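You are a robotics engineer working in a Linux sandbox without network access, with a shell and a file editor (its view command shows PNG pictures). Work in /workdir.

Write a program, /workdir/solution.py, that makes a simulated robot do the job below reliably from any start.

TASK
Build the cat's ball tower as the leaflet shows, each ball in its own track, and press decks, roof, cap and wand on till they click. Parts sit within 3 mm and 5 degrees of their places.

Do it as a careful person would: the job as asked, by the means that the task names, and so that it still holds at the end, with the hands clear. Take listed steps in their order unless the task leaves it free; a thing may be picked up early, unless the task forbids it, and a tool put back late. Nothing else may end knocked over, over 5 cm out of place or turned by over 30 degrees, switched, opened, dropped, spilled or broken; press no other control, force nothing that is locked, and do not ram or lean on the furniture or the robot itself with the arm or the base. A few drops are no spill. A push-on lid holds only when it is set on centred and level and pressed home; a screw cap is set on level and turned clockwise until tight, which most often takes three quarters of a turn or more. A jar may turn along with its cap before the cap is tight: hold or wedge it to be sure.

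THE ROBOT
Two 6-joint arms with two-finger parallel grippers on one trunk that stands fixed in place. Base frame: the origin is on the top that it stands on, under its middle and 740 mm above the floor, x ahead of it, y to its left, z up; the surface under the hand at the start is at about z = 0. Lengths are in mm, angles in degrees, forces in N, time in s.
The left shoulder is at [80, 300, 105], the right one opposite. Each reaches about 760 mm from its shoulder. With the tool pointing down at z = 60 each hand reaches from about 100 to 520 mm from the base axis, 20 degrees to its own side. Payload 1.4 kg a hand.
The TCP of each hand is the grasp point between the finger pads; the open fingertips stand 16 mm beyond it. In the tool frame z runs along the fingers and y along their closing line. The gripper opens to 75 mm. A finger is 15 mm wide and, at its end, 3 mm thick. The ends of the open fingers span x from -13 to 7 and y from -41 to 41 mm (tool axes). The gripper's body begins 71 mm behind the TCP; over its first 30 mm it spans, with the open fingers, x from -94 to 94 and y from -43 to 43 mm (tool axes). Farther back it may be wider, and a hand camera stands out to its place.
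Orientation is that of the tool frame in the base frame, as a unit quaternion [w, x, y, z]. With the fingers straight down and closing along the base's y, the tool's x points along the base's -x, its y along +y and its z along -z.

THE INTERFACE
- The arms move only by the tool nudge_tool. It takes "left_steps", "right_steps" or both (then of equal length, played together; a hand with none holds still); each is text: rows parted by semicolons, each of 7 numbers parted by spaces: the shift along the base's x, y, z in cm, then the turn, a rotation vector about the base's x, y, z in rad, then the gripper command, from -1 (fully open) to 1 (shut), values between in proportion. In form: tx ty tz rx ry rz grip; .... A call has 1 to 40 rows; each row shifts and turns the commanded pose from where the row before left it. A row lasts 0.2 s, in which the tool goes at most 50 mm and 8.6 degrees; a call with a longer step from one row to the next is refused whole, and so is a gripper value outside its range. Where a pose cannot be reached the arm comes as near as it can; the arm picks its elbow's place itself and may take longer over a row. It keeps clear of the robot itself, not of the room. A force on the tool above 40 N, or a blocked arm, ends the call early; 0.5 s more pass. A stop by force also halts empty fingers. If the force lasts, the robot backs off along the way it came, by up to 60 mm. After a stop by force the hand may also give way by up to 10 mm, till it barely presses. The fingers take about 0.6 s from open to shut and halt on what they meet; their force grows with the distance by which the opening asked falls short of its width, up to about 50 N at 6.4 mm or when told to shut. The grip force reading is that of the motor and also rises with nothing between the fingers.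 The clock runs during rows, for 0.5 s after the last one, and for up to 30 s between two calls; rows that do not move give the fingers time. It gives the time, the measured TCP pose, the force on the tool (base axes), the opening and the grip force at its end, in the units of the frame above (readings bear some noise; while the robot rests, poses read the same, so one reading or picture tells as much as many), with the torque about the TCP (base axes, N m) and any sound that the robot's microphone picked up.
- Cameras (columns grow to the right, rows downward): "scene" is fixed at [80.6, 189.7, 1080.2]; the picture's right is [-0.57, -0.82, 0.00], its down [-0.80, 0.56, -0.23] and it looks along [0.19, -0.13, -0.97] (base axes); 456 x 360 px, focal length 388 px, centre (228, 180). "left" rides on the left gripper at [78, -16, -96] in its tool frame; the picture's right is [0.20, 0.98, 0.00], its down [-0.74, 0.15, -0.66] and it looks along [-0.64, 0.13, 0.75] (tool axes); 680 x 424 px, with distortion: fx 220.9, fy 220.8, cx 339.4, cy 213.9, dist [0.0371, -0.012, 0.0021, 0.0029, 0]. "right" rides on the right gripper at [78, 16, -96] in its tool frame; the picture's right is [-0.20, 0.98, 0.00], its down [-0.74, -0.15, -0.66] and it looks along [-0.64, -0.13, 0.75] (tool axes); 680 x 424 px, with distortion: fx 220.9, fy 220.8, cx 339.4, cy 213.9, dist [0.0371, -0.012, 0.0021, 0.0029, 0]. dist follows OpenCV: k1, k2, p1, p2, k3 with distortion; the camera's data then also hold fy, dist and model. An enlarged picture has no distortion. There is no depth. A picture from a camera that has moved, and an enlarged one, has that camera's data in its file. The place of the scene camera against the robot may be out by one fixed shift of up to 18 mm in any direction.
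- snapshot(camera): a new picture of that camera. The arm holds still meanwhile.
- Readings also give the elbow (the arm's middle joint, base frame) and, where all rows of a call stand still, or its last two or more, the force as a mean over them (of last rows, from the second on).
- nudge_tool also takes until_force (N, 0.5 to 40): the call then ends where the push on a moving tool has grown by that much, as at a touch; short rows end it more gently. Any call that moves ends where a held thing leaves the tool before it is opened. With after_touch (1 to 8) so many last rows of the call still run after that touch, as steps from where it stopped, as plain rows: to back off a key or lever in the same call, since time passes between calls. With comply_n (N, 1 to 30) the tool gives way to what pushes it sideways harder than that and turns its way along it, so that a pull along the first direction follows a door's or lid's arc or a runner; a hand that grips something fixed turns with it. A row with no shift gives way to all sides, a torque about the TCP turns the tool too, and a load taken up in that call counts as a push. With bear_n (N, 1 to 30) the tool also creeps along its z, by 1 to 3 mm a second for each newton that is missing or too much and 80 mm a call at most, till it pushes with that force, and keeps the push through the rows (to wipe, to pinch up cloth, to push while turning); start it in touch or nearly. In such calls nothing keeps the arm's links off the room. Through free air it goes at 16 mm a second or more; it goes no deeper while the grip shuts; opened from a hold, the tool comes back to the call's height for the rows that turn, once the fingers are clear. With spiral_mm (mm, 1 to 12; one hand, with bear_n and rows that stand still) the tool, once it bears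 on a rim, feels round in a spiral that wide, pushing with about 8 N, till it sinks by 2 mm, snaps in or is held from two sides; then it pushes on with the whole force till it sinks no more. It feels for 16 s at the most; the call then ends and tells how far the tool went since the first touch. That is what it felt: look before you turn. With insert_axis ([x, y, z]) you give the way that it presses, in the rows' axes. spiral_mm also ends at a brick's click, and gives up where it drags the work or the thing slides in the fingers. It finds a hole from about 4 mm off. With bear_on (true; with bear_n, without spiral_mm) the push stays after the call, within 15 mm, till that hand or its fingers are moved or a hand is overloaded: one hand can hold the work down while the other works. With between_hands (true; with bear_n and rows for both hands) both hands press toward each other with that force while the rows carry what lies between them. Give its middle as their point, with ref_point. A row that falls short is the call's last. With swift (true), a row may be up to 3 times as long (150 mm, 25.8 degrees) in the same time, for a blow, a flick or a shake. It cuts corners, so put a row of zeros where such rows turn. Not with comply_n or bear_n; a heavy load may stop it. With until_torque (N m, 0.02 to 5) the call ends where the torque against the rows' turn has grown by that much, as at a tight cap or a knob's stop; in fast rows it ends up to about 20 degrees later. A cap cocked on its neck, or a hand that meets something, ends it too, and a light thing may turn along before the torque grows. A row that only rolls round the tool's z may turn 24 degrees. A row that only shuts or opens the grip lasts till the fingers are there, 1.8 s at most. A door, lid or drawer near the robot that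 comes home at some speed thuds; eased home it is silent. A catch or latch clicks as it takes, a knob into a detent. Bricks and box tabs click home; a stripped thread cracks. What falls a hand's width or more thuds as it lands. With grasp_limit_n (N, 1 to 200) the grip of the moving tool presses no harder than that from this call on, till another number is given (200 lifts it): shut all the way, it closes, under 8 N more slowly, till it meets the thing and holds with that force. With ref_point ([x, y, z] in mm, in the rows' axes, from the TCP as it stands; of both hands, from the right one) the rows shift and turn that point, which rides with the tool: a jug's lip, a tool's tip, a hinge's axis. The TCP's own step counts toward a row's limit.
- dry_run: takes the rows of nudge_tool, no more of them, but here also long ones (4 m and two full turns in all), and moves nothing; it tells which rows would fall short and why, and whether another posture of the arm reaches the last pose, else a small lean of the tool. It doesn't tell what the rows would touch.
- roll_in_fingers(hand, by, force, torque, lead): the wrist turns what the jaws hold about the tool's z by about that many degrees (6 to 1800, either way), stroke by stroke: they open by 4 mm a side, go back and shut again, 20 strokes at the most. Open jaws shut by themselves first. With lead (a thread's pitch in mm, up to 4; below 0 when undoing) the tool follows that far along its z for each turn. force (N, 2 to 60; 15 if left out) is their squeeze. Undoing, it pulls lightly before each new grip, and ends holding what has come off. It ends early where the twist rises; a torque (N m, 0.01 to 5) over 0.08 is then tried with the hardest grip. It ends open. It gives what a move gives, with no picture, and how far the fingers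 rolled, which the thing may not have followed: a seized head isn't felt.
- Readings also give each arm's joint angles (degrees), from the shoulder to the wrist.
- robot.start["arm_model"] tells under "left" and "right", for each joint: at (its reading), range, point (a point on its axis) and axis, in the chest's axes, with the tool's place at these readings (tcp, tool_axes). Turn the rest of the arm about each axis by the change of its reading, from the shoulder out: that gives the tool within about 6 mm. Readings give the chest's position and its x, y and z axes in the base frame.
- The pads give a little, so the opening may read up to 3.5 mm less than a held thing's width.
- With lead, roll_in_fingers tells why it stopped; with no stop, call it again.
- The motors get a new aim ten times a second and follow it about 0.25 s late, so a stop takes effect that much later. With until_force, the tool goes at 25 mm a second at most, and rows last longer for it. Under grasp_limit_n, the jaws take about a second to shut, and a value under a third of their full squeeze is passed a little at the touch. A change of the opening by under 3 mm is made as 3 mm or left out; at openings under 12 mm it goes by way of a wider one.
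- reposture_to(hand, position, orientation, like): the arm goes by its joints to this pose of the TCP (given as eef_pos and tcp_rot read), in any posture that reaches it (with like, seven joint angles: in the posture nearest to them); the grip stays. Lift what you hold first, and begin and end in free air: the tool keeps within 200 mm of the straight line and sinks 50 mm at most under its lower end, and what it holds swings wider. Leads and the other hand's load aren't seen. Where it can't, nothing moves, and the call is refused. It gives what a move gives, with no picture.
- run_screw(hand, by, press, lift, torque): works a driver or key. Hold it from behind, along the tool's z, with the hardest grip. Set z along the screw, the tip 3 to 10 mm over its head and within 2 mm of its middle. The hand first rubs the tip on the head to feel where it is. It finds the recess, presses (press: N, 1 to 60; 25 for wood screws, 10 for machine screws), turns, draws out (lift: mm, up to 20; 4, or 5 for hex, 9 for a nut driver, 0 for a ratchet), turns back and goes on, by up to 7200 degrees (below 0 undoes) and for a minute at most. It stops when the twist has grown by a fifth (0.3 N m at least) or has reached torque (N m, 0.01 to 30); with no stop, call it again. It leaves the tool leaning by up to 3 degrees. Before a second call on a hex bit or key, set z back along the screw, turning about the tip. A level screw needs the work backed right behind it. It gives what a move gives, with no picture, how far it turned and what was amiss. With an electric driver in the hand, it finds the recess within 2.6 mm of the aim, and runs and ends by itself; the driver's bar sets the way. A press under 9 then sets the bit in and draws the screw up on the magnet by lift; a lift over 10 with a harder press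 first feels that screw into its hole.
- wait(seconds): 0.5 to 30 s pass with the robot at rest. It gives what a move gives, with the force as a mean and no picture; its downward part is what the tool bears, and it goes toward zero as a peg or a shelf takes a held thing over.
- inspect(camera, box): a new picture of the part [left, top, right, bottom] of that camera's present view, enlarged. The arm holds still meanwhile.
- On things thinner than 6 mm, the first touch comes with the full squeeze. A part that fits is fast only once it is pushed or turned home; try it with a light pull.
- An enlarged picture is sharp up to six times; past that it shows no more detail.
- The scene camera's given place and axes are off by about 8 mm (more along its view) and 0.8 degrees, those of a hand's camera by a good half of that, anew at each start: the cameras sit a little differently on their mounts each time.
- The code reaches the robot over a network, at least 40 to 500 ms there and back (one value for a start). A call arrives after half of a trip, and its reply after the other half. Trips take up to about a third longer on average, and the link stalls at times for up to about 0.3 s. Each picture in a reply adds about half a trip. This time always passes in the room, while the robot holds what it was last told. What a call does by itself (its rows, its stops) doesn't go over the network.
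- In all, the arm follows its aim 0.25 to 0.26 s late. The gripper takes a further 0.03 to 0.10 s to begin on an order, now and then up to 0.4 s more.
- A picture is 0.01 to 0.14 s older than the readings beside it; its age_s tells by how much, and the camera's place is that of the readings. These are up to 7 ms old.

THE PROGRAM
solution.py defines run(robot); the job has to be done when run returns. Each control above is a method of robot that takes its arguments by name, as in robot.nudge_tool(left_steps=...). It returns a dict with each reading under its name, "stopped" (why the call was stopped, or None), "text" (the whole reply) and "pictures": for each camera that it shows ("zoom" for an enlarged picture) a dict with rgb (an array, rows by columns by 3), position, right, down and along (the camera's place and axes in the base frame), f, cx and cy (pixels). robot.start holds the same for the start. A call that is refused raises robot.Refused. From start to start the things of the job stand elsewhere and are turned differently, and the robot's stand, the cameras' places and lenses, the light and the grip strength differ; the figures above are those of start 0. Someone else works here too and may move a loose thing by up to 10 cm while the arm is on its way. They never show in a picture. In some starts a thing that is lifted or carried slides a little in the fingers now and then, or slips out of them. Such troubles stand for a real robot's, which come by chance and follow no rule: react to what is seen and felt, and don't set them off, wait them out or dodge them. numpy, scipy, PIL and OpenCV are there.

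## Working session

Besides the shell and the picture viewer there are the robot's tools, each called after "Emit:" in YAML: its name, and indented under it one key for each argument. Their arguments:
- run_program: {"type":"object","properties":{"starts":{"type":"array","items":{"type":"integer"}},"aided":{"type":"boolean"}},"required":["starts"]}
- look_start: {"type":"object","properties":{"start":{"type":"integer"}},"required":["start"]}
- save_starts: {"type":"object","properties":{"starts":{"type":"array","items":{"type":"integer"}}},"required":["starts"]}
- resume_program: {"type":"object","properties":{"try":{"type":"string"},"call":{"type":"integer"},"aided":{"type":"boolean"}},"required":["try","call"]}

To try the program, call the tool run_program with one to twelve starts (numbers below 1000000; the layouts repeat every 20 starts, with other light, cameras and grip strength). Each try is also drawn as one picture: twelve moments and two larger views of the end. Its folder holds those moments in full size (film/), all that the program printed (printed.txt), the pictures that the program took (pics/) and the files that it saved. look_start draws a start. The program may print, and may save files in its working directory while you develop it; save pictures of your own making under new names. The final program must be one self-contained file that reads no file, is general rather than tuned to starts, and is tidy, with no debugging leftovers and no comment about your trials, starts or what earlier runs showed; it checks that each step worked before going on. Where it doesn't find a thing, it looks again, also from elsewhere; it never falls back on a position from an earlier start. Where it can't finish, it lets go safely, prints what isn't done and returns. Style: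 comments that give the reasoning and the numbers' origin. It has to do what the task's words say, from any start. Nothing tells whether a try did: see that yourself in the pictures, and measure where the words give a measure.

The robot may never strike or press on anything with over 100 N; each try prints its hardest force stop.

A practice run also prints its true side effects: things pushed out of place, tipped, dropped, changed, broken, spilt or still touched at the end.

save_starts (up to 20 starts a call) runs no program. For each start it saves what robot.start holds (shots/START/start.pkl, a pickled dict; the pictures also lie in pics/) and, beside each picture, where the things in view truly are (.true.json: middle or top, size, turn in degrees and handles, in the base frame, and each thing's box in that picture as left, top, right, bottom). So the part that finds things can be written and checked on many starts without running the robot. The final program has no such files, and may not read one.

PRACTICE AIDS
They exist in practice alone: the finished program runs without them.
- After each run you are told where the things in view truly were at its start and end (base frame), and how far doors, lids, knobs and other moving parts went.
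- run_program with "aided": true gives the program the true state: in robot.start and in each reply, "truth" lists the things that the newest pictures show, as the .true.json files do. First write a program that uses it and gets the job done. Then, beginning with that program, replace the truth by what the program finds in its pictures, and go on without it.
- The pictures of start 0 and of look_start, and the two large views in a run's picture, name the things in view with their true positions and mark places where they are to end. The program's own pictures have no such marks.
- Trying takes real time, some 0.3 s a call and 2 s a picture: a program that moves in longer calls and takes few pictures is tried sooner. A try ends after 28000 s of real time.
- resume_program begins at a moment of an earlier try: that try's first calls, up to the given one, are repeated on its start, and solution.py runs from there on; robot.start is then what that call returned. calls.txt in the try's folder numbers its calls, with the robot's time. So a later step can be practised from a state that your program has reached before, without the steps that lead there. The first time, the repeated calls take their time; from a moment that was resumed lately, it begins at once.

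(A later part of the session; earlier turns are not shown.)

```bash
cd /workdir && cat dev/src/2_vision.py
```

```text
# ---------------------------------------------------------------- seeing

# Hue range and least saturation once the picture is balanced; the table's saturation stays under 0.3.
COLOURS = {'teal': (168, 208, 0.36), 'orange': (12, 38, 0.5), 'green': (80, 125, 0.38),
           'purple': (245, 305, 0.22), 'pink': (315, 355, 0.24), 'red': (350, 372, 0.5),
           'blue': (211, 240, 0.42), 'yellow': (40, 64, 0.48)}
TABLE_TINT = np.array([-0.13, 0, -0.12])                  # log of its red and blue over green in white light


class View:
    """A picture with its camera."""

    def __init__(self, picture, gains=(1, 1, 1)):
        self.picture, self.gains = picture, gains  #DBG
        self.eye = np.array(picture['position'], float)
        self.axes = turn(rotvec(np.array([picture['right'], picture['down'], picture['along']]).T))
        self.f = float(picture['f'])
        self.K = np.array([[self.f, 0, picture['cx']], [0, picture.get('fy', self.f), picture['cy']], [0, 0, 1.0]])
        self.dist = np.array(picture.get('dist', np.zeros(5)), float)
        self.soft = cv2.GaussianBlur(picture['rgb'].astype(np.float32) * np.float32(gains), (0, 0), 1.0)
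        self.hsv = cv2.cvtColor(self.soft / 255, cv2.COLOR_RGB2HSV)
        self.h, self.w = self.soft.shape[:2]

    def project(self, points):
        c = (np.atleast_2d(points) - self.eye) @ self.axes
        # What lies beside or behind the camera is sent just off the picture.
        c[:, 2] = np.maximum(c[:, 2], 0.45 * np.hypot(c[:, 0], c[:, 1]) + 1e-3)
        return cv2.projectPoints(c, ZERO, ZERO, self.K, self.dist)[0].reshape(-1, 2) - 0.5

    def rays(self, pixels):
        xy = cv2.undistortPoints(np.float64(pixels).reshape(-1, 1, 2) + 0.5, self.K, self.dist).reshape(-1, 2)
        return unit(np.c_[xy, np.ones(len(xy))] @ self.axes.T)

    def on_plane(self, pixels, z):
        rays = self.rays(pixels)
        return self.eye + rays * ((z - self.eye[2]) / np.minimum(rays[:, 2], -1e-3))[:, None]

    def within(self, pixels):
        return (pixels > 4).all(1) & (pixels < [self.w - 5, self.h - 5]).all(1)

    def sample(self, pixels):
        pixels = pixels.astype(np.float32)
        return cv2.remap(self.soft, pixels[..., 0], pixels[..., 1], cv2.INTER_LINEAR, borderMode=cv2.BORDER_REPLICATE)

    def mask(self, colour):
        hue, sat, val = cv2.split(self.hsv)
        if colour == 'dark':
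            mask = (val < 0.48 * np.percentile(val, 90)) & (sat * val < 0.1)
        else:
            low, high, least = COLOURS[colour]
            mask = ((hue - low) % 360 < high - low) & (sat > least) & (sat * val > 0.05)
        return cv2.morphologyEx(mask.astype(np.uint8), cv2.MORPH_OPEN, np.ones((3, 3), np.uint8))

    def draw(self, pieces, p, axis):
        mask = np.zeros((self.h, self.w), np.uint8)
        for piece in pieces:
            pixels = np.clip(self.project(ring_points([piece], p, axis)), -5000, 5000)
            cv2.fillConvexPoly(mask, cv2.convexHull(np.round(pixels).astype(np.int32)), 1)
        return mask


def ring_points(pieces, p, axis):
    t = np.linspace(0, 2 * np.pi, 36, endpoint=False)
    rings = [np.c_[r * np.cos(t), r * np.sin(t), np.full(len(t), z)] for piece in pieces for r, z in piece]
    return p + np.vstack(rings) @ frame(axis).T


def contours(mask):
    found = cv2.findContours(mask, cv2.RETR_EXTERNAL, cv2.CHAIN_APPROX_NONE)[0]
    return [c[:, 0] for c in found if len(c) > 20]


def white_balance(picture):
    """Gains that give the table its true tint. Of the pale things at its level it is the greenest."""
    view = View(picture)
    pixels = np.mgrid[0:view.w:4, 0:view.h:4].reshape(2, -1).T
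    rgb = view.soft[pixels[:, 1], pixels[:, 0]] + 1
    x, y, _ = view.on_plane(pixels, 0).T
    pale = (x > 0) & (x < 700) & (abs(y) < 650) & (rgb[:, 1] > 70) & (rgb.min(1) > 0.55 * rgb.max(1))
    if pale.sum() < 100:
        return np.ones(3)
    tint = np.log(rgb[pale] / rgb[pale][:, 1:2])
    table = np.median(tint[tint[:, 0] <= np.percentile(tint[:, 0], 25)], 0)
    for _ in range(4):
        gap = np.linalg.norm(tint - table, axis=1)
        table = np.median(tint[gap <= max(0.06, gap.min())], 0)
    return np.exp(np.clip(TABLE_TINT - table, -0.2, 0.2))


class Fit:
    """Place and axis of a thing; share tells how much of the model the picture bears out."""

    def __init__(self, p, axis, share=0.0):
        self.p, self.axis, self.share = p, axis, share


PHI = np.radians(np.arange(0, 360, 3.0))


def outline_gap(pieces, eye, rays):
    """By how much each ray misses a solid (negative: cuts it), the normal and the point there.

    Seen along a ray, each convex piece is the hull of its rings; the gap to a hull is the
    largest gap to any of its tangent planes.
    """
    a = unit(np.cross(UP, rays) + [1e-9, 0, 0])
    b = np.cross(rays, a)
    nz = np.outer(b[:, 2], np.sin(PHI))
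    nr = np.sqrt(1 - nz ** 2)
    reach = np.outer(a @ eye, np.cos(PHI)) + np.outer(b @ eye, np.sin(PHI))
    rows = np.arange(len(rays))
    gap, phi, ring = np.full(len(rays), np.inf), np.zeros(len(rays)), np.zeros((len(rays), 2))
    for piece in map(np.array, pieces):
        support = np.array([r * nr + z * nz for r, z in piece])
        gaps = reach - support.max(0)
        j = gaps.argmax(1)
        nearer = gaps[rows, j] < gap
        gap[nearer], phi[nearer] = gaps[rows, j][nearer], PHI[j][nearer]
        ring[nearer] = piece[support[:, rows, j].argmax(0)][nearer]
    normal = np.cos(phi)[:, None] * a + np.sin(phi)[:, None] * b
    touch = np.c_[ring[:, :1] * unit(normal[:, :2] + 1e-9), ring[:, 1]]
    return gap, normal, eye + ((touch - eye) * rays).sum(1)[:, None] * rays


def fit_outline(view, pieces, mask, guess, slack, lean):
    """Coarse fit of a solid to the outline of a colour mask; slack (mm) and lean (rad) rate the guess."""
    p, axis = guess.p, guess.axis
    lines = contours(mask)
    if not lines:
        return Fit(p, axis)
    pixels = np.vstack(lines).astype(float)
    along = np.vstack([np.roll(c, -4, 0) - np.roll(c, 4, 0) for c in lines]) + 1e-6
    keep = np.flatnonzero(view.within(pixels))
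    step = 1 + len(keep) // 350
    keep = keep[::step]
    if len(keep) < 12:
        return Fit(p, axis)
    normal = unit(np.c_[-along[keep, 1], along[keep, 0]])
    rays = view.rays(pixels[keep] + 0.3 * normal)
    outward = unit(view.rays(pixels[keep] + 1.3 * normal) - rays)
    prior = np.diag(1 / np.array([slack] * 3 + [lean] * 2) ** 2)
    fine = max(0.5, 1.1 * length(p - view.eye) / view.f)
    # The reach of each point shrinks step by step, so that fingers and other things drop out.
    for scale in np.r_[np.geomspace(max(0.5 * slack, fine), fine, 10), fine, fine]:
        R = frame(axis)
        gap, n, touch = outline_gap(pieces, (view.eye - p) @ R, rays @ R)
        n, touch = n @ R.T, touch @ R.T
        agree = (n * outward).sum(1) > 0.8
        weight = agree * np.maximum(0, 1 - (gap / (3 * scale)) ** 2) ** 2
        weight *= 40 / max(weight.sum(), 40) / scale ** 2
        J = np.c_[n, np.cross(touch, n)[:, :2]]
        off = np.r_[p - guess.p, swing(guess.axis, axis)[:2]]
        move = np.linalg.solve(J.T @ (weight[:, None] * J) + prior, J.T @ (weight * gap) - prior @ off)
        p, axis = p + move[:3], turn([move[3], move[4], 0]) @ axis
    expected = sum(view.within(c).sum() for c in contours(view.draw(pieces, p, axis)))
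    return Fit(p, axis, (agree & (abs(gap) < 2 * fine)).sum() * step / max(expected, 30))


def edge_peaks(view, pixels, normal, reach):
    """Along each normal: the offsets (px) of colour steps, and how clear each is (0 to 1)."""
    s = np.arange(-reach - 1.5, reach + 1.6, 0.5)
    side = np.c_[-normal[:, 1], normal[:, 0]]
    colours = np.mean([view.sample((pixels + k * side)[:, None] + s[:, None] * normal[:, None]) for k in (-2, 0, 2)], 0)
    slope = np.linalg.norm(colours[:, 2:] - colours[:, :-2], axis=2)
    before, here, after = slope[:, :-2], slope[:, 1:-1], slope[:, 2:]
    offset = s[2:-2] + 0.25 * np.clip((before - after) / np.minimum(before + after - 2 * here, -1e-6), -1, 1)
    # Grain makes steps of under 1 % a pixel; from 6 % on a step counts in full.
    contrast = here / (np.linalg.norm(colours[:, 2:-2], axis=2) + 40)
    return offset, ((here > before) & (here >= after)) * np.clip((contrast - 0.01) / 0.05, 0, 1)


def visible_edges(view, solid, p, axis, others):
    R = frame(axis)
    eye = (view.eye - p) @ R
    points, tangents = solid.edges(eye, 6 * length(eye) / view.f)
    keep = view.within(view.project(p + points @ R.T))
    keep[keep] = ~solid.hides(points[keep], eye)
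    points, tangents = p + points[keep] @ R.T, tangents[keep] @ R.T
    for other, fit in others:
        R = frame(fit.axis)
        keep = ~other.hides((points - fit.p) @ R, (view.eye - fit.p) @ R)
        points, tangents = points[keep], tangents[keep]
    return points, tangents


def fit_edges(view, solid, guess, slack=4.0, lean=0.06, others=()):
    """Fine fit of all visible edges, from a guess within about 2 mm; others may hide some."""
    p, axis = guess.p, guess.axis
    prior = np.diag(1 / np.array([slack] * 3 + [lean] * 2) ** 2)
    wide = np.clip(2 * view.f / length(p - view.eye), 2, 12)
    for widths in (np.geomspace(wide, wide / 2, 5), np.geomspace(wide / 2, 1, 6), np.ones(5)):
        points, tangents = visible_edges(view, solid, p, axis, others)
        if len(points) < 15:
            return Fit(p, axis)
        pixels = view.project(points)
        along = unit(view.project(points + 0.2 * tangents) - pixels + 1e-9)
        normal = np.c_[-along[:, 1], along[:, 0]]
        n = np.stack([((view.project(points + 0.1 * e) - pixels) * normal).sum(1) / 0.1 for e in np.eye(3)], 1)
        J = np.c_[n, np.cross(points - p, n)[:, :2]]
        offset, clear = edge_peaks(view, pixels, normal, 3 * widths[0])
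        off = np.r_[p - guess.p, swing(guess.axis, axis)[:2]]
        move = np.zeros(5)
        for width in widths:
            # Each point is shared out among the steps near it, or to none.
            match = clear * np.exp(-0.5 * ((offset - (J @ move)[:, None]) / width) ** 2)
            match /= match.sum(1, keepdims=True) + 0.3
            weight = match.sum(1)
            k = 40 / max(weight.sum(), 40) / (0.6 * width) ** 2
            move = np.linalg.solve(k * J.T @ (weight[:, None] * J) + prior, k * J.T @ (match * offset).sum(1) - prior @ off)
        p, axis = p + move[:3], turn([move[3], move[4], 0]) @ axis
    DBG.edges(view, pixels, weight > 0.3)  #DBG
    return Fit(p, axis, float(np.mean(weight > 0.3)))


def match_patch(view, pieces, mask, guess, reach):
    """The guess, slid across the picture by up to reach (mm) to where its outline suits the mask best."""
    shrink = 4
    drawn = view.draw(pieces, guess.p, guess.axis)
    if drawn.sum() < 30:
        return guess
    middle = guess.p + guess.axis * np.vstack(pieces)[:, 1].mean()
    depth = max((middle - view.eye) @ view.axes[:, 2], 40)
    pad = int(np.clip(reach * view.f / depth / shrink, 1, 60))

    def small(image):
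        return cv2.resize(image.astype(np.float32), None, fx=1 / shrink, fy=1 / shrink, interpolation=cv2.INTER_AREA)
    inside = small(drawn)
    band = max(1, int(0.15 * np.sqrt(inside.sum())))
    template = 2 * inside - cv2.dilate(inside, np.ones((2 * band + 1,) * 2, np.uint8))
    score = cv2.matchTemplate(np.pad(small(mask), pad), template, cv2.TM_CCORR)
    dv, du = np.mgrid[-pad:pad + 1, -pad:pad + 1]
    best = np.argmax(score * (1 - 0.08 * np.hypot(du, dv) / pad))
    shift = view.axes[:, :2] @ [du.flat[best], dv.flat[best]] * shrink * depth / view.f
    return Fit(guess.p + shift, guess.axis)


def fit_part(view, part, guess, slack, lean, others=()):
    """Fits a part that lies within about twice slack of the guess: by its colour, then by its edges."""
    mask = view.mask(part.colour)
    if part.is_ball:
        lean = 1e-4
    # The colour patch of pot and wand tells nothing of their axis.
    coarse_lean = lean if part.is_wide else 1e-3
    starts = [guess]
    if slack > 3:
        starts.append(match_patch(view, part.patch, mask, guess, 2 * slack))
    coarse = max((fit_outline(view, part.patch, mask, s, min(slack, 10), coarse_lean) for s in starts), key=lambda f: f.share)
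    if coarse.share < 0.15:
        return Fit(guess.p, guess.axis)
    fine = fit_edges(view, part.solid, coarse, lean=lean, others=others)
    fine = fit_edges(view, part.solid, fine, lean=lean, others=others)
    fine.coarse = coarse.share  #DBG
    return fine


def spot(view, part, z):
    """Places where a picture may show a part that stands upright at height z, as coarse fits."""
    mask = view.mask(part.colour)
    joined = mask if part.colour == 'dark' else cv2.morphologyEx(mask, cv2.MORPH_CLOSE, np.ones((3, 3), np.uint8))
    count, labels, stats, middles = cv2.connectedComponentsWithStats(joined)
    level = np.vstack(part.patch)[:, 1]
    level = 15 if part.is_wide else level.mean()
    found = []
    for k in np.argsort(-stats[1:, cv2.CC_STAT_AREA])[:25] + 1:
        area = stats[k, cv2.CC_STAT_AREA]
        p = view.on_plane(middles[k], z + level)[0] - level * UP
        if area < 20 or not on_table(p):
            continue
        expected = view.draw(part.patch, p, UP).sum()
        if not 0.3 * expected < area < 1.8 * expected:
            continue
        fit = fit_outline(view, part.patch, (labels == k).astype(np.uint8), Fit(p, UP), 8 + 0.3 * part.radius, 0.02)
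        # A thing of another size fits only at another height.
        allowed = 12 + 0.06 * length(p - view.eye)
        fit.share *= np.exp(-0.5 * ((fit.p[2] - z) / allowed) ** 2)
        middle = view.on_plane(view.project(fit.p + level * UP), z + level)[0]
        if fit.share > 0.25 and on_table(middle):
            found.append(Fit(at_height(middle, z), UP, fit.share))
    return found


def on_table(p):
    return 60 < p[0] < 680 and abs(p[1]) < 680


def tray_rim(view, p):
    """Points within 70 mm of p where the beige tray borders on the green table."""
    offsets = np.mgrid[-70:71:3, -70:71:3].transpose(1, 2, 0)
    points = at_height(p, 8) + np.dstack([offsets, np.zeros(offsets.shape[:2])])
    pixels = view.project(points.reshape(-1, 3))
    rgb = view.sample(pixels.reshape(*offsets.shape)) + 1
    pale = view.within(pixels).reshape(offsets.shape[:2]) & (rgb.min(2) > 0.6 * rgb.max(2)) & (rgb[..., 1] > 45)
    redness = np.log(rgb[..., 0] / rgb[..., 1])
    square = np.ones((3, 3), np.uint8)
    table, tray = (cv2.morphologyEx((pale & kind).astype(np.uint8), cv2.MORPH_OPEN, square)
                   for kind in (redness < -0.08, redness > -0.04))
    return points[(tray & cv2.dilate(table, square, iterations=2)) > 0]
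```

```bash
cd /workdir && cat dev/src/3_arm.py
```

```text
# ---------------------------------------------------------------- the arms

class Chain:
    """One arm's kinematics, from the model that the robot gives. Joint angles are in rad."""
    JOINTS = [0, 1, 3, 4, 5, 6]                           # the third of the seven readings is no joint

    def __init__(self, model, chest):
        self.home = np.radians(model['at'])[self.JOINTS]
        self.limits = np.radians(np.array(model['range']) + [0.5, -0.5])[self.JOINTS]
        self.limits[2, 0] = np.radians(22)                # at 14 degrees the elbow is stretched out
        self.points = np.array(model['point'])[self.JOINTS] + chest
        self.axes = unit(np.array(model['axis'])[self.JOINTS])
        self.tcp = np.array(model['tcp']) + chest
        self.tool = turn(rotvec(np.array(model['tool_axes']).T))

    def pose(self, q):
        """TCP, tool axes and Jacobian."""
        R, t, axes, points = np.eye(3), ZERO, [], []
        for point, axis, step in zip(self.points, self.axes, turn(self.axes * (q - self.home)[:, None])):
            axes.append(R @ axis)
            points.append(R @ point + t)
            R, t = R @ step, t + R @ (point - step @ point)
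        p = R @ self.tcp + t
        return p, R @ self.tool, np.vstack([np.cross(axes, p - np.array(points)).T, np.transpose(axes)])

    def solve(self, p, R, q=None):
        """Joint angles for a pose, found from q or with the elbow up; None if there are none."""
        if q is None:
            q = self.home.copy()
            q[0] = np.arctan2(*(p - self.points[0])[1::-1])
        scale = np.array([1, 1, 1, 200, 200, 200])        # 1 rad counts as 200 mm, the hand's length
        for _ in range(30):
            here, axes, J = self.pose(q)
            miss = scale * np.r_[p - here, rotvec(R @ axes.T)]
            if length(miss) < 0.02:
                return q
            J = scale[:, None] * J
            step = np.linalg.solve(J.T @ J + 30 * np.eye(6), J.T @ miss)
            q = q + step * min(1, 0.4 / length(step))
        return None

    def room(self, q):
        """Degrees to the nearest end of a joint's range."""
        return -np.inf if q is None else np.degrees(min((q - self.limits[:, 0]).min(), (self.limits[:, 1] - q).min()))


# Measured with small steps to and fro: how far each joint's aim has to lead before it breaks loose.
# Once it slides, it trails by 0.6 of that.
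BAND = np.radians([0.55, 1.4, 1.3, 1.3, 0.8, 0.8])
TRAIL = 0.6
# With these directions of all joints at once the hand comes down from 18 mm above, almost plumb.
DOWNWARD = BAND * [1, 1, 1, -1, 1, -1]
RUN_UP = [-2, -2, -1.3, -0.6, 0, 0.4, TRAIL, TRAIL, 0]
STIFFNESS = 1000 * np.array([80, 80, 80, 10, 10, 10.0])   # N mm per rad, from force against deflection
# A fingertip's corner as the hand's camera sees it with the gripper open (tool frame).
FINGERTIP = np.array([1.5, 41.0, 15.0])


def hand_points(opening):
    """Points on the edges of fingers, body and camera (tool frame), and on the fingertips' way."""
    points = [(x, y, 15) for x in (-6, 6) for y in np.linspace(-opening / 2, opening / 2, 9)]
    for s in np.linspace(0, 1, 7):
        half = (1 - s) * (opening / 2 + 3.5) + s * 43
        points += [(x, y, 15 - 86 * s) for x in (7, -6 - 88 * s) for y in (-half, half)]
    return np.array(points + [(x, y, z) for x in (64, 92) for y in (-30, 0, 30) for z in (-110, -82)])


class Arm:
    """One arm with its camera.

    The robot takes steps from its last aim, which friction and weight (sag) part from the pose
    read. The pose read differs again from the true one. That error stems mostly from the joints
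    beyond the shoulder, so it is kept in the tool frame (lean, shift) and renewed whenever a level
    thing of known height is seen. p and R are the pose with this error taken out.
    """

    def __init__(self, robot, side):
        self.robot, self.side = robot, side
        self.chain = Chain(robot.start['arm_model'][side], np.array(robot.start['chest position']))
        self.base = at_height(self.chain.points[0], 0)
        self.lean, self.shift, self.sag = np.eye(3), ZERO, np.zeros(6)
        self.mount, self.mount_known, self.backdrop = ZERO, False, 0.0
        self.grip, self.clicked = -1.0, False
        self.load, self.hold = None, None                 # the part in the fingers, and its Fit in the tool frame
        self.take(robot.start)
        self.resync()
        picture = robot.start['pictures'][side]
        self.gains = white_balance(picture)
        self.lens = View(picture)
        self.camera_at = (self.lens.eye - self.read_p) @ self.read_R
        self.camera_axes = self.read_R.T @ self.lens.axes

    # -- readings

    def take(self, reading):
        self.reading = reading  #DBG
        w, x, y, z = reading[self.side + '_tcp_rot']
        self.read_R = Rotation.from_quat([x, y, z, w]).as_matrix()
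        self.read_p = np.array(reading[self.side + '_eef_pos'], float)
        q = np.radians(reading[self.side + '_joint angles'])[Chain.JOINTS]
        exact = self.chain.solve(self.read_p, self.read_R, q)
        self.q = q if exact is None else exact
        self.width = reading[self.side + '_grip_width']
        self.force = np.array(reading[self.side + '_contact_force'], float)

    def resync(self):
        """At the start and after a call that was cut short, the robot's aim is the pose read."""
        self.aim, self.aim_p, self.aim_R = self.q, self.read_p, self.read_R

    @property
    def p(self):
        return self.read_p + self.read_R @ self.shift

    @property
    def R(self):
        return self.read_R @ self.lean

    @property
    def carried(self):
        return Fit(self.p + self.R @ self.hold.p, self.R @ self.hold.axis)

    @carried.setter
    def carried(self, fit):
        self.hold = Fit((fit.p - self.p) @ self.R, fit.axis @ self.R)

    def has_load(self):
        """The pads give by up to 3.5 mm."""
        return self.load is not None and -6 < self.width - self.load.width < 4

    # -- poses

    def bearing(self, p):
        return np.degrees(np.arctan2(*(p - self.base)[1::-1]))

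    def distance(self, p):
        return length((p - self.base)[:2])

    def pose(self, q):
        p, R, _ = self.chain.pose(q)
        return p + R @ self.shift, R @ self.lean

    def solve(self, p, R):
        R = R @ self.lean.T
        return self.chain.solve(p - R @ self.shift, R)

    def reaches(self, p, R, margin=5):
        return self.chain.room(self.solve(p, R)) > margin

    def joints(self, p, R, give=0):
        """Joint angles for a pose; the hand may tilt outward by up to give degrees more to get there."""
        for extra in np.radians(np.arange(0, give + 1, 3)):
            q = self.solve(p, turn(extra * heading(self.bearing(p) - 90)) @ R)
            if self.chain.room(q) > (2 if give else 0):
                return q
        raise Trouble(f'the {self.side} arm does not reach that far')

    # -- moving

    def run(self, aims, **options):
        """Sends one row for each set of joint angles."""
        for start in range(0, len(aims), 40):
            rows = []
            for aim in aims[start:start + 40]:
                self.aim = np.clip(aim, *self.chain.limits.T)
                p, R, _ = self.chain.pose(self.aim)
                rows.append(' '.join(f'{v:.5f}' for v in (*(p - self.aim_p) / 10, *rotvec(R @ self.aim_R.T), self.grip)))
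                self.aim_p, self.aim_R = p, R
            reply = self.robot.nudge_tool(**{self.side + '_steps': ';'.join(rows)}, **options)
            self.take(reply)
            DBG.call(self, rows, options)  #DBG
            self.clicked |= 'click' in reply['text']
            if reply['stopped'] or 'out of reach' in reply['text']:
                self.resync()
                raise Trouble(f"the {self.side} arm stopped short ({reply['stopped'] or 'out of reach'})")

    def ramp(self, start, end, step=30.0):
        """Joint angles from start to end, easing in and out; step is the longest row (mm)."""
        (p0, R0), (p1, R1) = self.pose(start), self.pose(end)
        turning = max(length(rotvec(R1 @ R0.T)), abs(end - start).max())
        count = int(np.ceil(1.5 * max(length(p1 - p0) / step, turning / 0.1, 0.01)))
        t = np.arange(1, count + 1) / count
        return [start + s * (end - start) for s in t * t * (3 - 2 * t)]

    def route(self, start, end, step=30.0):
        """Like ramp, but the TCP's distance from the base and its height change evenly."""
        first, last = (np.array([self.distance(p), self.bearing(p), p[2]]) for p, _, _ in map(self.chain.pose, (start, end)))
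        path = []
        for q in self.ramp(start, end, step):
            r, azimuth, z = first + length(q - start) / (length(end - start) + 1e-9) * (last - first)
            exact = self.chain.solve(self.base + r * heading(azimuth) + z * UP, self.chain.pose(q)[1], q)
            path.append(q if exact is None else exact)
        return path

    def glide(self, stations, step=30.0):
        """Goes through the stations (joint angles), each joint's aim leading by what it trails."""
        aims, here = [], self.q
        for q in stations:
            lead = TRAIL * np.clip(2 * (q - here), -BAND, BAND) - self.sag
            if not aims:
                aims = self.ramp(self.aim, here + lead)
            aims += [a + lead for a in self.route(here, q, step)]
            here = q
        self.run(aims + [aims[-1], here - self.sag])

    def approach(self, p, R):
        """Comes down on a pose close by. All joints slide the same way each time, so friction
        repeats to half a millimetre, and what is left of the miss can be learnt as sag."""
        aim = self.joints(p, R) - self.sag
        self.run(self.route(self.aim, aim + RUN_UP[0] * DOWNWARD, 20) + [aim + k * DOWNWARD for k in RUN_UP])
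        self.sag = np.clip(self.sag + 0.8 * (self.q - aim - self.sag), -2 * BAND, 2 * BAND)

    def dip(self, depth):
        """Lowers the hand by the shoulder alone; friction holds all other joints still."""
        lever = -self.chain.pose(self.q)[2][2, 1]
        end = self.aim + np.eye(6)[1] * (depth / lever + TRAIL * BAND[1])
        self.run(list(np.linspace(self.aim, end, 6)[1:]))

    def drift_of_dip(self):
        """Level shift of the hand for each millimetre of a dip."""
        way = self.chain.pose(self.q)[2][:3, 1]
        return at_height(way / -way[2], 0)

    def bear_down(self, rest, point, force):
        """From joint angles at rest, pushes straight down on a point. Each joint's aim leads by its
        torque over its stiffness; a plain step down would also push the tower sideways."""
        push = -force * UP
        torque = self.chain.pose(rest)[2].T @ np.r_[push, np.cross(point - self.pose(rest)[0], push)]
        end = rest - self.sag + torque / STIFFNESS
        self.run(self.ramp(self.aim, end, 12) + [end])

    def set_fingers(self, width, **options):
        self.grip = float(np.clip(1 - width / 37.5, -1, 1))
        self.run([self.aim] * 2, **options)

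    def is_free_to(self, q):
        """Asks the robot whether it can take that posture without meeting itself."""
        p, R, _ = self.chain.pose(q)
        row = ' '.join(f'{v:.4f}' for v in (*(p - self.aim_p) / 10, *rotvec(R @ self.aim_R.T), self.grip))
        return 'fall short' not in self.robot.dry_run(**{self.side + '_steps': row})['text']

    # -- looking

    def place_camera(self, view):
        view.eye = self.p + self.R @ (self.camera_at + self.mount)
        view.axes = self.R @ self.camera_axes
        return view

    def look(self, points=None):
        """A picture from the hand's camera, enlarged to the given points."""
        if points is None:
            reply = self.robot.snapshot(camera=self.side)
        else:
            lens = self.place_camera(self.lens)
            size = np.array([lens.w, lens.h])
            pixels = np.clip(lens.project(points), 0, size)
            half = np.clip(((pixels.max(0) - pixels.min(0)) / size).max(), 1 / 5, 0.95) * size / 2
            middle = np.clip((pixels.max(0) + pixels.min(0)) / 2, half, size - half)
            reply = self.robot.inspect(camera=self.side, box=[float(v) for v in np.r_[middle - half, middle + half]])
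        DBG.truth(reply)  #DBG
        if self.side + '_eef_pos' in reply:
            self.take(reply)
        return self.place_camera(View(reply['pictures'][self.side if points is None else 'zoom'], self.gains))

    def level_by(self, fit, z, upright=True):
        """Renews shift from a thing that stands at height z, and lean if its axis was seen well."""
        righting = turn(swing(fit.axis, UP)) if upright else np.eye(3)
        place = self.p + righting @ (fit.p - self.p)
        self.lean = self.read_R.T @ righting @ self.R
        self.shift = self.shift + (z - place[2]) * UP @ self.read_R
        return Fit(at_height(place, z), UP, fit.share)

    def measure_mount(self):
        """Adds a picture of the open fingertips, which tell where the camera really sits.

        The fingers are dark in every picture and any background is light in some, so the lightest
        value of each pixel is kept. The place counts as known once two results in a row agree.
        """
        if self.mount_known or self.grip > -1:
            return
        tips = np.array([FINGERTIP, FINGERTIP * [1, -1, 1]])
        last, self.mount = self.mount, ZERO
        view = self.look(np.vstack([self.p + (tips + [x, y, 0]) @ self.R.T for x in (-25, 20) for y in (-16, 16)]))
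        self.mount = last
        self.backdrop = np.maximum(self.backdrop, view.hsv[..., 2])
        DBG.save(view, 'mount')  #DBG
        lines = []
        for tip in tips:
            u, v = view.project(self.p + self.R @ tip)[0]
            mm = view.f / ((self.p + self.R @ tip - view.eye) @ view.axes[:, 2])
            left, top = int(max(u - 14 * mm, 0)), int(max(v - 12 * mm, 0))
            patch = self.backdrop[top:int(v + 18 * mm), left:int(u + 14 * mm)]
            dark = (patch < np.percentile(patch, [5, 70]) @ [0.7, 0.3]).astype(np.uint8)
            count, labels = cv2.connectedComponents(cv2.morphologyEx(dark, cv2.MORPH_OPEN, np.ones((7, 7), np.uint8)))
            if not labels[-1].any():
                return
            # The finger comes in from the bottom of the picture; its last 2.5 mm are the tip.
            rows, cols = np.nonzero(labels == np.bincount(labels[-1], minlength=count)[1:].argmax() + 1)
            end = rows <= rows.min() + 2.5 * mm
            ray = view.rays([left + cols[end].mean(), top + rows[end].mean()])[0] @ self.R
            lines.append((np.eye(3) - np.outer(ray, ray), tip))
        eye = np.linalg.solve(sum(across for across, _ in lines), sum(across @ tip for across, tip in lines))
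        miss = max(length(across @ (eye - tip)) for across, tip in lines)
        DBG.say('mount', self.side, eye - self.camera_at, miss)  #DBG
        if miss < 0.7 and length(eye - self.camera_at) < 15:
            self.mount = eye - self.camera_at
            self.mount_known = length(self.mount - last) < 0.7
```

```bash
cd /workdir && cat dev/src/4_job.py
```

```text
# ---------------------------------------------------------------- the job

PAD = np.array([0.0, 0.0, 8.0])       # the point of the pads (tool frame) that goes on a part's hold
TRANSIT = 35                          # room over the tower on the way in: height errors, sag and friction
HOVER = 5                             # room over the mouth while a part is lined up


def holding(point, R):
    """Pose of the hand that has its pads at the point."""
    return point - R @ PAD, R


def around(part, fit, margin):
    """Points that frame a part with a margin, to aim a picture."""
    rings = [(part.radius + margin, part.bottom - margin), (part.radius + margin, part.top + margin)]
    return ring_points([rings], fit.p, fit.axis)


class Job:
    def __init__(self, robot):
        self.robot = robot
        self.arms = [Arm(robot, 'left'), Arm(robot, 'right')]
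        self.built = [FOOT]
        self.places = {}              # where each loose part and the foot were last seen

    # -- what stands where

    @property
    def tower(self):
        """The point on the table under the tower's axis."""
        return at_height(self.places[FOOT].p, 0)

    @property
    def top(self):
        return max(part.seat + part.top for part in self.built)

    def obstacles(self, without=None):
        """Upright cylinders (x, y, radius, top) round all that is known to stand on the table."""
        found = [(*arm.base[:2], 70, 135) for arm in self.arms]
        for part, fit in self.places.items():
            if part is FOOT:
                for level in self.built:
                    spread = level.track if level.is_ball else 0
                    found += [(*fit.p[:2], *np.max(piece, 0) + [spread, level.seat]) for piece in level.hull]
            elif part is not without:
                found += [(*fit.p[:2], *np.max(piece, 0) + [0, fit.p[2]]) for piece in part.hull]
        return np.array(found)

    def clearance(self, arm, p, R, obstacles, opening=75):
        points = p + hand_points(opening) @ R.T
        if arm.load:
            points = np.vstack([points, ring_points(arm.load.hull, p + R @ arm.hold.p, R @ arm.hold.axis)])
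        beside = np.linalg.norm(points[:, None, :2] - obstacles[:, :2], axis=2) - obstacles[:, 2]
        above = points[:, 2:] - obstacles[:, 3]
        return (np.hypot(np.maximum(beside, 0), np.maximum(above, 0)) + np.minimum(np.maximum(beside, above), 0)).min()

    def travel(self, arm, p, R):
        """Up, across and down; no higher than it takes to pass all things by 25 mm."""
        end = arm.joints(p, R, give=30)
        obstacles = self.obstacles(arm.load)
        best = None
        for z in max(arm.p[2], p[2]) + np.arange(0, 150, 20):
            try:
                stations = [arm.joints(at_height(arm.p, z), arm.R, give=30), arm.joints(at_height(p, z), R, give=30)]
            except Trouble:
                break
            room = min(self.clearance(arm, *arm.pose(q), obstacles) for q in arm.route(*stations))
            if best is None or room > best[0]:
                best = room, stations
            if room > 25:
                break
        if best is None or best[0] < 5:
            raise Trouble(f'no clear way for the {arm.side} hand')
        arm.glide(best[1] + [end], 22 if arm.load else 35)

    # -- finding things

    def lookout(self, arm, azimuth):
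        """From here the camera sees the table from 150 mm before the arm's base on."""
        self.travel(arm, arm.base + 215 * heading(azimuth) + 165 * UP, stance(azimuth, 12))
        arm.measure_mount()

    def scan(self, arm, parts):
        """Looks for parts in a wide picture and checks each likely place in an enlarged one."""
        wide = arm.look()
        DBG.save(wide, 'scan')  #DBG
        found = []
        for part in sorted(parts, key=lambda part: -part.radius):
            for guess in sorted(spot(wide, part, part.rest), key=lambda fit: -fit.share)[:3]:
                if arm.distance(guess.p) > 620:
                    continue
                view = arm.look(around(part, guess, 25))
                fit = fit_part(view, part, guess, 10, 0.06)
                DBG.say('scan', arm.side, part.name, guess.p, guess.share, '->', fit.p, slant(fit.axis), fit.share, DBG.true(part), DBG.save(view, part.name, guess))  #DBG
                if fit.share > part.proof and abs(fit.p[2] - part.rest) < 30:
                    place = view.on_plane(view.project(fit.p), part.rest)[0]
                    self.places[part] = arm.level_by(fit, part.rest) if part.is_wide else Fit(place, UP)
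                    wide = arm.place_camera(wide)
                    found.append(part)
                    break
        return found

    def search(self, parts):
        """Looks from one lookout after the other till all the parts are found."""
        missing = list(parts)
        for inward in (20, 55, -30):
            for arm in self.arms:
                if missing and not arm.load:
                    azimuth = -inward if arm.side == 'left' else inward - 30
                    self.lookout(arm, azimuth)
                    found = self.scan(arm, missing)
                    missing = [part for part in missing if part not in found]
        return missing

    def find(self, part):
        if self.search([part]):
            raise Trouble(f'the {part.name} is nowhere to be seen')

    def fit_tower(self, view, guess, slack, others=()):
        """Fits all that is built; the Fit's point is the one on the table."""
        solid = Solid([section + [0, part.seat] for part in self.built for section in part.solid.sections])
        level = [part for part in self.built if part.is_wide][-1]
        rough = fit_part(view, level, Fit(guess.p + level.seat * guess.axis, guess.axis), slack, 0.06, others)
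        starts = [guess, Fit(rough.p - level.seat * rough.axis, rough.axis)]
        return max((fit_edges(view, solid, start, others=others) for start in starts), key=lambda fit: fit.share)

    def see_tower(self, arm, slack=12):
        """Looks at the tower, levels the arm's readings by it and notes its place."""
        frame_rings = [(FOOT.radius + slack, 0), (60, self.top + slack)]
        view = arm.look(ring_points([frame_rings], self.tower, UP))
        fit = self.fit_tower(view, Fit(self.tower, UP), slack, [(arm.load.solid, arm.carried)] if arm.load else [])
        DBG.say('tower', arm.side, fit.p - self.tower, slant(fit.axis), fit.share, DBG.true(FOOT), DBG.save(view, 'tower', self.tower, len(self.built)))  #DBG
        if fit.share < 0.45 or slant(fit.axis) > 10:
            raise Trouble('the tower is not where it was')
        self.places[FOOT] = arm.level_by(fit, 0)
        return self.tower

    def post(self, arm, close):
        """Sets a hand where its camera sees the tower's top from the side, under its own fingers."""
        back, over = (130, 75) if close else (170, 115)
        azimuth = arm.bearing(self.tower)
        reach = max(arm.distance(self.tower) - back, 170)
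        self.travel(arm, arm.base + reach * heading(azimuth) + (self.top + over) * UP, stance(azimuth, 45))
        arm.measure_mount()
        return self.see_tower(arm)

    # -- picking

    def spot_in_tower(self, arm, part):
        """Where a part ends; a ball goes in the stretch of its track that is nearest to the arm."""
        aside = part.track * heading(arm.bearing(self.tower)) if part.is_ball else ZERO
        return self.tower - aside + part.seat * UP

    def choose_arm(self, part):
        """The nearer arm that can do it, and the least tilt of its hand that reaches over the tower."""
        for arm in sorted(self.arms, key=lambda arm: arm.distance(self.places[part].p)):
            point = self.spot_in_tower(arm, part) + part.hold * UP
            source = self.places[part].p + part.hold * UP
            for tilt in range(part.tilt, 56, 4):
                R = stance(arm.bearing(self.tower), tilt)
                if (all(arm.reaches(*holding(point + z * UP, R), 8) for z in (0, part.lead + TRANSIT))
                        and all(arm.reaches(*holding(source + z * UP, stance(arm.bearing(source), tilt))) for z in (0, 50))):
                    return arm, tilt
        raise Trouble(f'no arm reaches both the {part.name} and the tower')

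    def see_part(self, arm, part, slack, margin):
        guess = self.places[part]
        view = arm.look(around(part, guess, margin))
        fit = fit_part(view, part, guess, slack, 0.06 if part.is_wide else 0.03)
        DBG.say('see', arm.side, part.name, fit.p, fit.p - guess.p, slant(fit.axis), fit.share, DBG.true(part), DBG.save(view, part.name, guess))  #DBG
        if fit.share < part.proof:
            del self.places[part]
            raise Trouble(f'the {part.name} is not where it was')
        self.places[part] = arm.level_by(fit, part.rest, upright=part.is_wide)
        return arm.place_camera(view)

    def choose_grasp(self, arm, part, tilt, opening, rim):
        """The hand's axes for the grasp: as near to the arm's own plane as the room round it allows."""
        point = self.places[part].p + part.hold * UP
        obstacles = np.vstack([self.obstacles(part)] + [(*p[:2], 3, 13) for p in rim])
        options = []
        for offset in range(-90, 91, 10):
            R = stance(arm.bearing(point) + offset, tilt)
            if all(arm.reaches(*holding(point + z * UP, R)) for z in (0, 50)):
                room = self.clearance(arm, *holding(point, R), obstacles, opening)
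                options.append((min(room, 12) - 0.04 * abs(offset), room, R, offset))
        for _, room, R, offset in sorted(options, key=lambda option: -option[0])[:6]:
            DBG.say('grasp', part.name, 'tilt', tilt, 'offset', offset, 'room', room, len(rim))  #DBG
            if room > -2 and arm.is_free_to(arm.joints(*holding(point, R))):
                return R
        raise Trouble(f'no room to grasp the {part.name}')

    def pick(self, arm, part, tilt):
        place = self.places[part].p
        self.travel(arm, at_height(place, max(part.rest + part.top + 50, 115)), stance(arm.bearing(place), 15))
        view = self.see_part(arm, part, 15, 40)
        opening = min(part.width + (16 if part is CAP else 24), 75)
        R = self.choose_grasp(arm, part, tilt, opening, tray_rim(view, self.places[part].p))
        # The fingertips wait 12 mm over the hold's upper end, and for the wand beside its spring.
        above = (part.hold + 38) * UP
        self.travel(arm, *holding(self.places[part].p + max(above[2] + 25, part.top + 25) * UP, R))
        self.see_part(arm, part, 10, 20)
        for _ in range(3):
            arm.approach(*holding(self.places[part].p + above, R))
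            self.see_part(arm, part, 4, 12)
            if length(arm.p - holding(self.places[part].p + above, R)[0]) < 3.5:
                break
        if opening < 75:
            arm.set_fingers(opening)
        place = self.places[part]
        for _ in range(2):
            arm.approach(*holding(place.p + part.hold * UP, R))
            if length(arm.p - holding(place.p + part.hold * UP, R)[0]) < 2:
                break
        else:
            if length(arm.p - holding(place.p + part.hold * UP, R)[0]) > 5:
                raise Trouble(f'the hand does not get down round the {part.name}')
        arm.set_fingers(0, grasp_limit_n=part.squeeze)
        # Shutting, the fingers draw the part into their middle.
        arm.load, arm.carried = part, place
        arm.hold.p[1] = -part.hold * arm.hold.axis[1]
        if not arm.has_load():
            raise Trouble(f'the fingers missed the {part.name}')
        del self.places[part]
        arm.glide([arm.joints(arm.p + 45 * UP, arm.R, give=9)], 10)
        self.see_load(arm)

    def see_load(self, arm):
        """Checks that the part is still held, and measures how."""
        part, guess = arm.load, arm.carried
        if not arm.has_load():
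            raise Trouble(f'the {part.name} slipped out')
        view = arm.look(around(part, guess, 10))
        fit = fit_part(view, part, guess, 4, 0.06 if part.is_wide else 0.04)
        if fit.share > 0.3:
            arm.carried = fit
        DBG.say('load', part.name, (fit.p - guess.p) @ arm.R, np.degrees(swing(guess.axis, fit.axis)) @ arm.R, 'pad', arm.hold.p + part.hold * arm.hold.axis, fit.share, DBG.true(part), DBG.save(view, 'held ' + part.name, guess))  #DBG

    # -- placing

    def upright_at(self, arm, place, R):
        """Pose of the hand, turned the least from R, that has its load upright at a place."""
        R = turn(swing(R @ arm.hold.axis, UP)) @ R
        return place - R @ arm.hold.p, R

    def lay_ball(self, arm, part, tilt):
        R = stance(arm.bearing(self.tower), tilt)
        arm.hold.axis = UP @ R
        self.travel(arm, *self.upright_at(arm, self.spot_in_tower(arm, part) + 60 * UP, R))
        self.see_tower(arm)
        arm.approach(*self.upright_at(arm, self.spot_in_tower(arm, part) + 28 * UP, R))
        self.see_load(arm)
        self.see_tower(arm, 4)
        arm.approach(*self.upright_at(arm, self.spot_in_tower(arm, part) + 12 * UP, R))
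        arm.approach(*self.upright_at(arm, self.spot_in_tower(arm, part), R))
        DBG.say('ball at', arm.carried.p - self.spot_in_tower(arm, part))  #DBG
        self.let_go(arm, 14)

    def in_track(self, arm, part):
        """Does this hand's camera show the ball lying in its track? It may have rolled along."""
        view = arm.look(ring_points([[(part.track + 45, part.seat - 25), (part.track + 45, part.seat + 40)]], self.tower, UP))
        tower = self.fit_tower(view, Fit(self.tower, UP), 12)
        for guess in spot(view, part, part.seat + tower.p[2]):
            fit = fit_part(view, part, guess, 5, 0)
            x, y, z = (fit.p - tower.p) @ frame(tower.axis)
            DBG.say('track', arm.side, part.name, np.hypot(x, y) - part.track, z - part.seat, fit.share, tower.share, DBG.true(part), DBG.save(view, 'track', self.tower))  #DBG
            if fit.share > 0.3 and abs(np.hypot(x, y) - part.track) < 7 and abs(z - part.seat) < 5:
                return True
        return False

    def sight(self, arm, part, tower, guess):
        """One camera's measure of a part against the tower, both given as that arm expects them.

        Gives the part's underside and axis in the tower's frame, counted from its seat, the line
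        of sight, and the tower as seen.
        """
        room = 15 if part.is_wide else 35
        view = arm.look(np.vstack([around(part, guess, room), around(part, Fit(tower.p + (part.seat - 40) * UP, UP), room)]))
        tower = self.fit_tower(view, tower, 6, [(part.solid, guess)])
        fit = fit_part(view, part, guess, 8, 0.05)
        tower = self.fit_tower(view, tower, 2, [(part.solid, fit)])
        axes = frame(tower.axis)
        seen = Fit((fit.p - tower.p) @ axes - part.seat * UP, fit.axis @ axes, fit.share)
        DBG.say('   sight', arm.side, part.name, seen.p, np.degrees(swing(UP, seen.axis))[:2], fit.share, tower.share, 'surprise', fit.p - guess.p, DBG.true(part), DBG.true(FOOT), DBG.save(view, 'sight', guess, tower, len(self.built)))  #DBG
        if tower.share < 0.4:
            raise Trouble('the tower is not where it was')
        return seen, unit(fit.p - view.eye), tower

    def gauge(self, arm, watcher, part):
        """Where the carried part is against its seat. A camera judges depth four times worse than
        the rest, so for the small parts the carrying hand's own view, at right angles, is added."""
        if not arm.has_load():
            raise Trouble(f'the {part.name} slipped out')
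        sights = []
        if not part.is_wide:
            seen, line, tower = self.sight(arm, part, arm.tower, arm.carried)
            if seen.share > 0.3:
                arm.carried = Fit(tower.p + frame(tower.axis) @ (seen.p + part.seat * UP), frame(tower.axis) @ seen.axis)
                sights.append((seen, line))
            arm.tower = tower
        into_watcher = frame(watcher.tower.axis) @ frame(arm.tower.axis).T
        guess = Fit(watcher.tower.p + into_watcher @ (arm.carried.p - arm.tower.p), into_watcher @ arm.carried.axis)
        seen, line, watcher.tower = self.sight(watcher, part, watcher.tower, guess)
        if seen.share > 0.3:
            sights.append((seen, line))
        if not sights:
            raise Trouble(f'the {part.name} cannot be seen over the tower')
        weights = [np.eye(3) - (1 - 1 / 16) * np.outer(line, line) for _, line in sights]
        offset, axis = (np.linalg.solve(sum(weights), sum(w @ v for w, v in zip(weights, values)))
                        for values in ([seen.p for seen, _ in sights], [seen.axis for seen, _ in sights]))
        if part.is_wide:
            tower_axis = turn(swing(unit(axis), UP)) @ arm.carried.axis
            arm.tower = Fit(arm.carried.p - frame(tower_axis) @ (offset + part.seat * UP), tower_axis)
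        DBG.say('gauge', part.name, offset, np.degrees(swing(UP, unit(axis)))[:2])  #DBG
        return Fit(offset, unit(axis))

    def corrected(self, arm, gauged, wanted):
        """Pose of the hand that brings the load upright, from the gauged to the wanted offset."""
        righting = turn(swing(gauged.axis, UP))
        underside = arm.carried.p
        return underside + frame(arm.tower.axis) @ (wanted - gauged.p) + righting @ (arm.p - underside), righting @ arm.R

    def line_up(self, arm, watcher, part):
        """Hovers the part over its mouth, so placed that a dip takes it through the middle."""
        tolerance = 1.2 if part.is_wide else 0.6
        gauged = self.gauge(arm, watcher, part)
        for attempt in range(8):
            height = HOVER if length(gauged.p[:2]) < 6 and gauged.p[2] < part.lead + 22 else 14
            arm.approach(*self.corrected(arm, gauged, (part.lead + height) * UP - height * arm.drift_of_dip()))
            gauged = self.gauge(arm, watcher, part)
            gap = gauged.p[2] - part.lead
            miss = length((gauged.p + max(gap, 0) * arm.drift_of_dip())[:2])
            if gap < HOVER + 4 and miss < tolerance * (1 + 0.2 * attempt) and slant(gauged.axis) < 1.5 + 0.3 * attempt:
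                return gauged
        raise Trouble(f'the {part.name} cannot be lined up')

    def set_on(self, arm, watcher, part, tilt):
        arm.tower = Fit(self.tower, UP)
        pose = self.upright_at(arm, self.tower + (part.seat + part.lead + TRANSIT) * UP, stance(arm.bearing(self.tower), tilt))
        self.travel(arm, *pose)
        self.see_load(arm)
        if not part.is_wide:
            arm.tower = Fit(self.see_tower(arm), UP)
        gauged = self.line_up(arm, watcher, part)
        arm.clicked = False
        seated = self.corrected(arm, gauged, ZERO)
        arm.dip(gauged.p[2] - part.lead + 4)
        self.gauge(arm, watcher, part)  #DBG
        arm.glide([arm.joints(*seated)], 4)
        gauged = self.gauge(arm, watcher, part)
        rest, point = arm.q, arm.carried.p + part.hold * arm.carried.axis
        for force in (8, 16, 24, 32) if part.clicks else (6,):
            arm.bear_down(rest, point, force)
            self.gauge(arm, watcher, part)  #DBG
            if arm.clicked:
                break
        arm.run(arm.ramp(arm.aim, arm.q - arm.sag, 15))
        self.let_go(arm, 24)
        self.sight(watcher, part, watcher.tower, Fit(watcher.tower.p + part.seat * watcher.tower.axis, watcher.tower.axis))

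    def let_go(self, arm, spare):
        """Opens by spare mm, draws back along the fingers and upward, and opens fully."""
        part, arm.load = arm.load, None
        arm.set_fingers(part.width + spare)
        away = 45 * UP - (45 * arm.R[:, 2] if part is WAND else ZERO)
        arm.glide([arm.joints(arm.p + away, arm.R, give=15)], 15)
        arm.set_fingers(75)

    # -- the steps

    def step(self, part):
        if part not in self.places:
            self.find(part)
        arm, tilt = self.choose_arm(part)
        watcher = self.arms[arm is self.arms[0]]
        DBG.say('=====', part.name, arm.side, tilt)  #DBG
        watcher.tower = Fit(self.post(watcher, close=part.radius < 50 and not part.is_ball), UP)
        self.pick(arm, part, tilt)
        if part.is_ball:
            self.lay_ball(arm, part, tilt)
            self.in_track(watcher, part)
            self.in_track(arm, part)
        else:
            self.set_on(arm, watcher, part, tilt)
        self.built.append(part)

    def run(self):
        for arm in self.arms:
            arm.measure_mount()
        self.search([FOOT] + STEPS)
        for part in STEPS:
            self.step(part)
        for arm in self.arms:
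            self.lookout(arm, 0)


def run(robot):
    try:  #DBG
        Job(robot).run()
    finally: DBG.end()  #DBG
```

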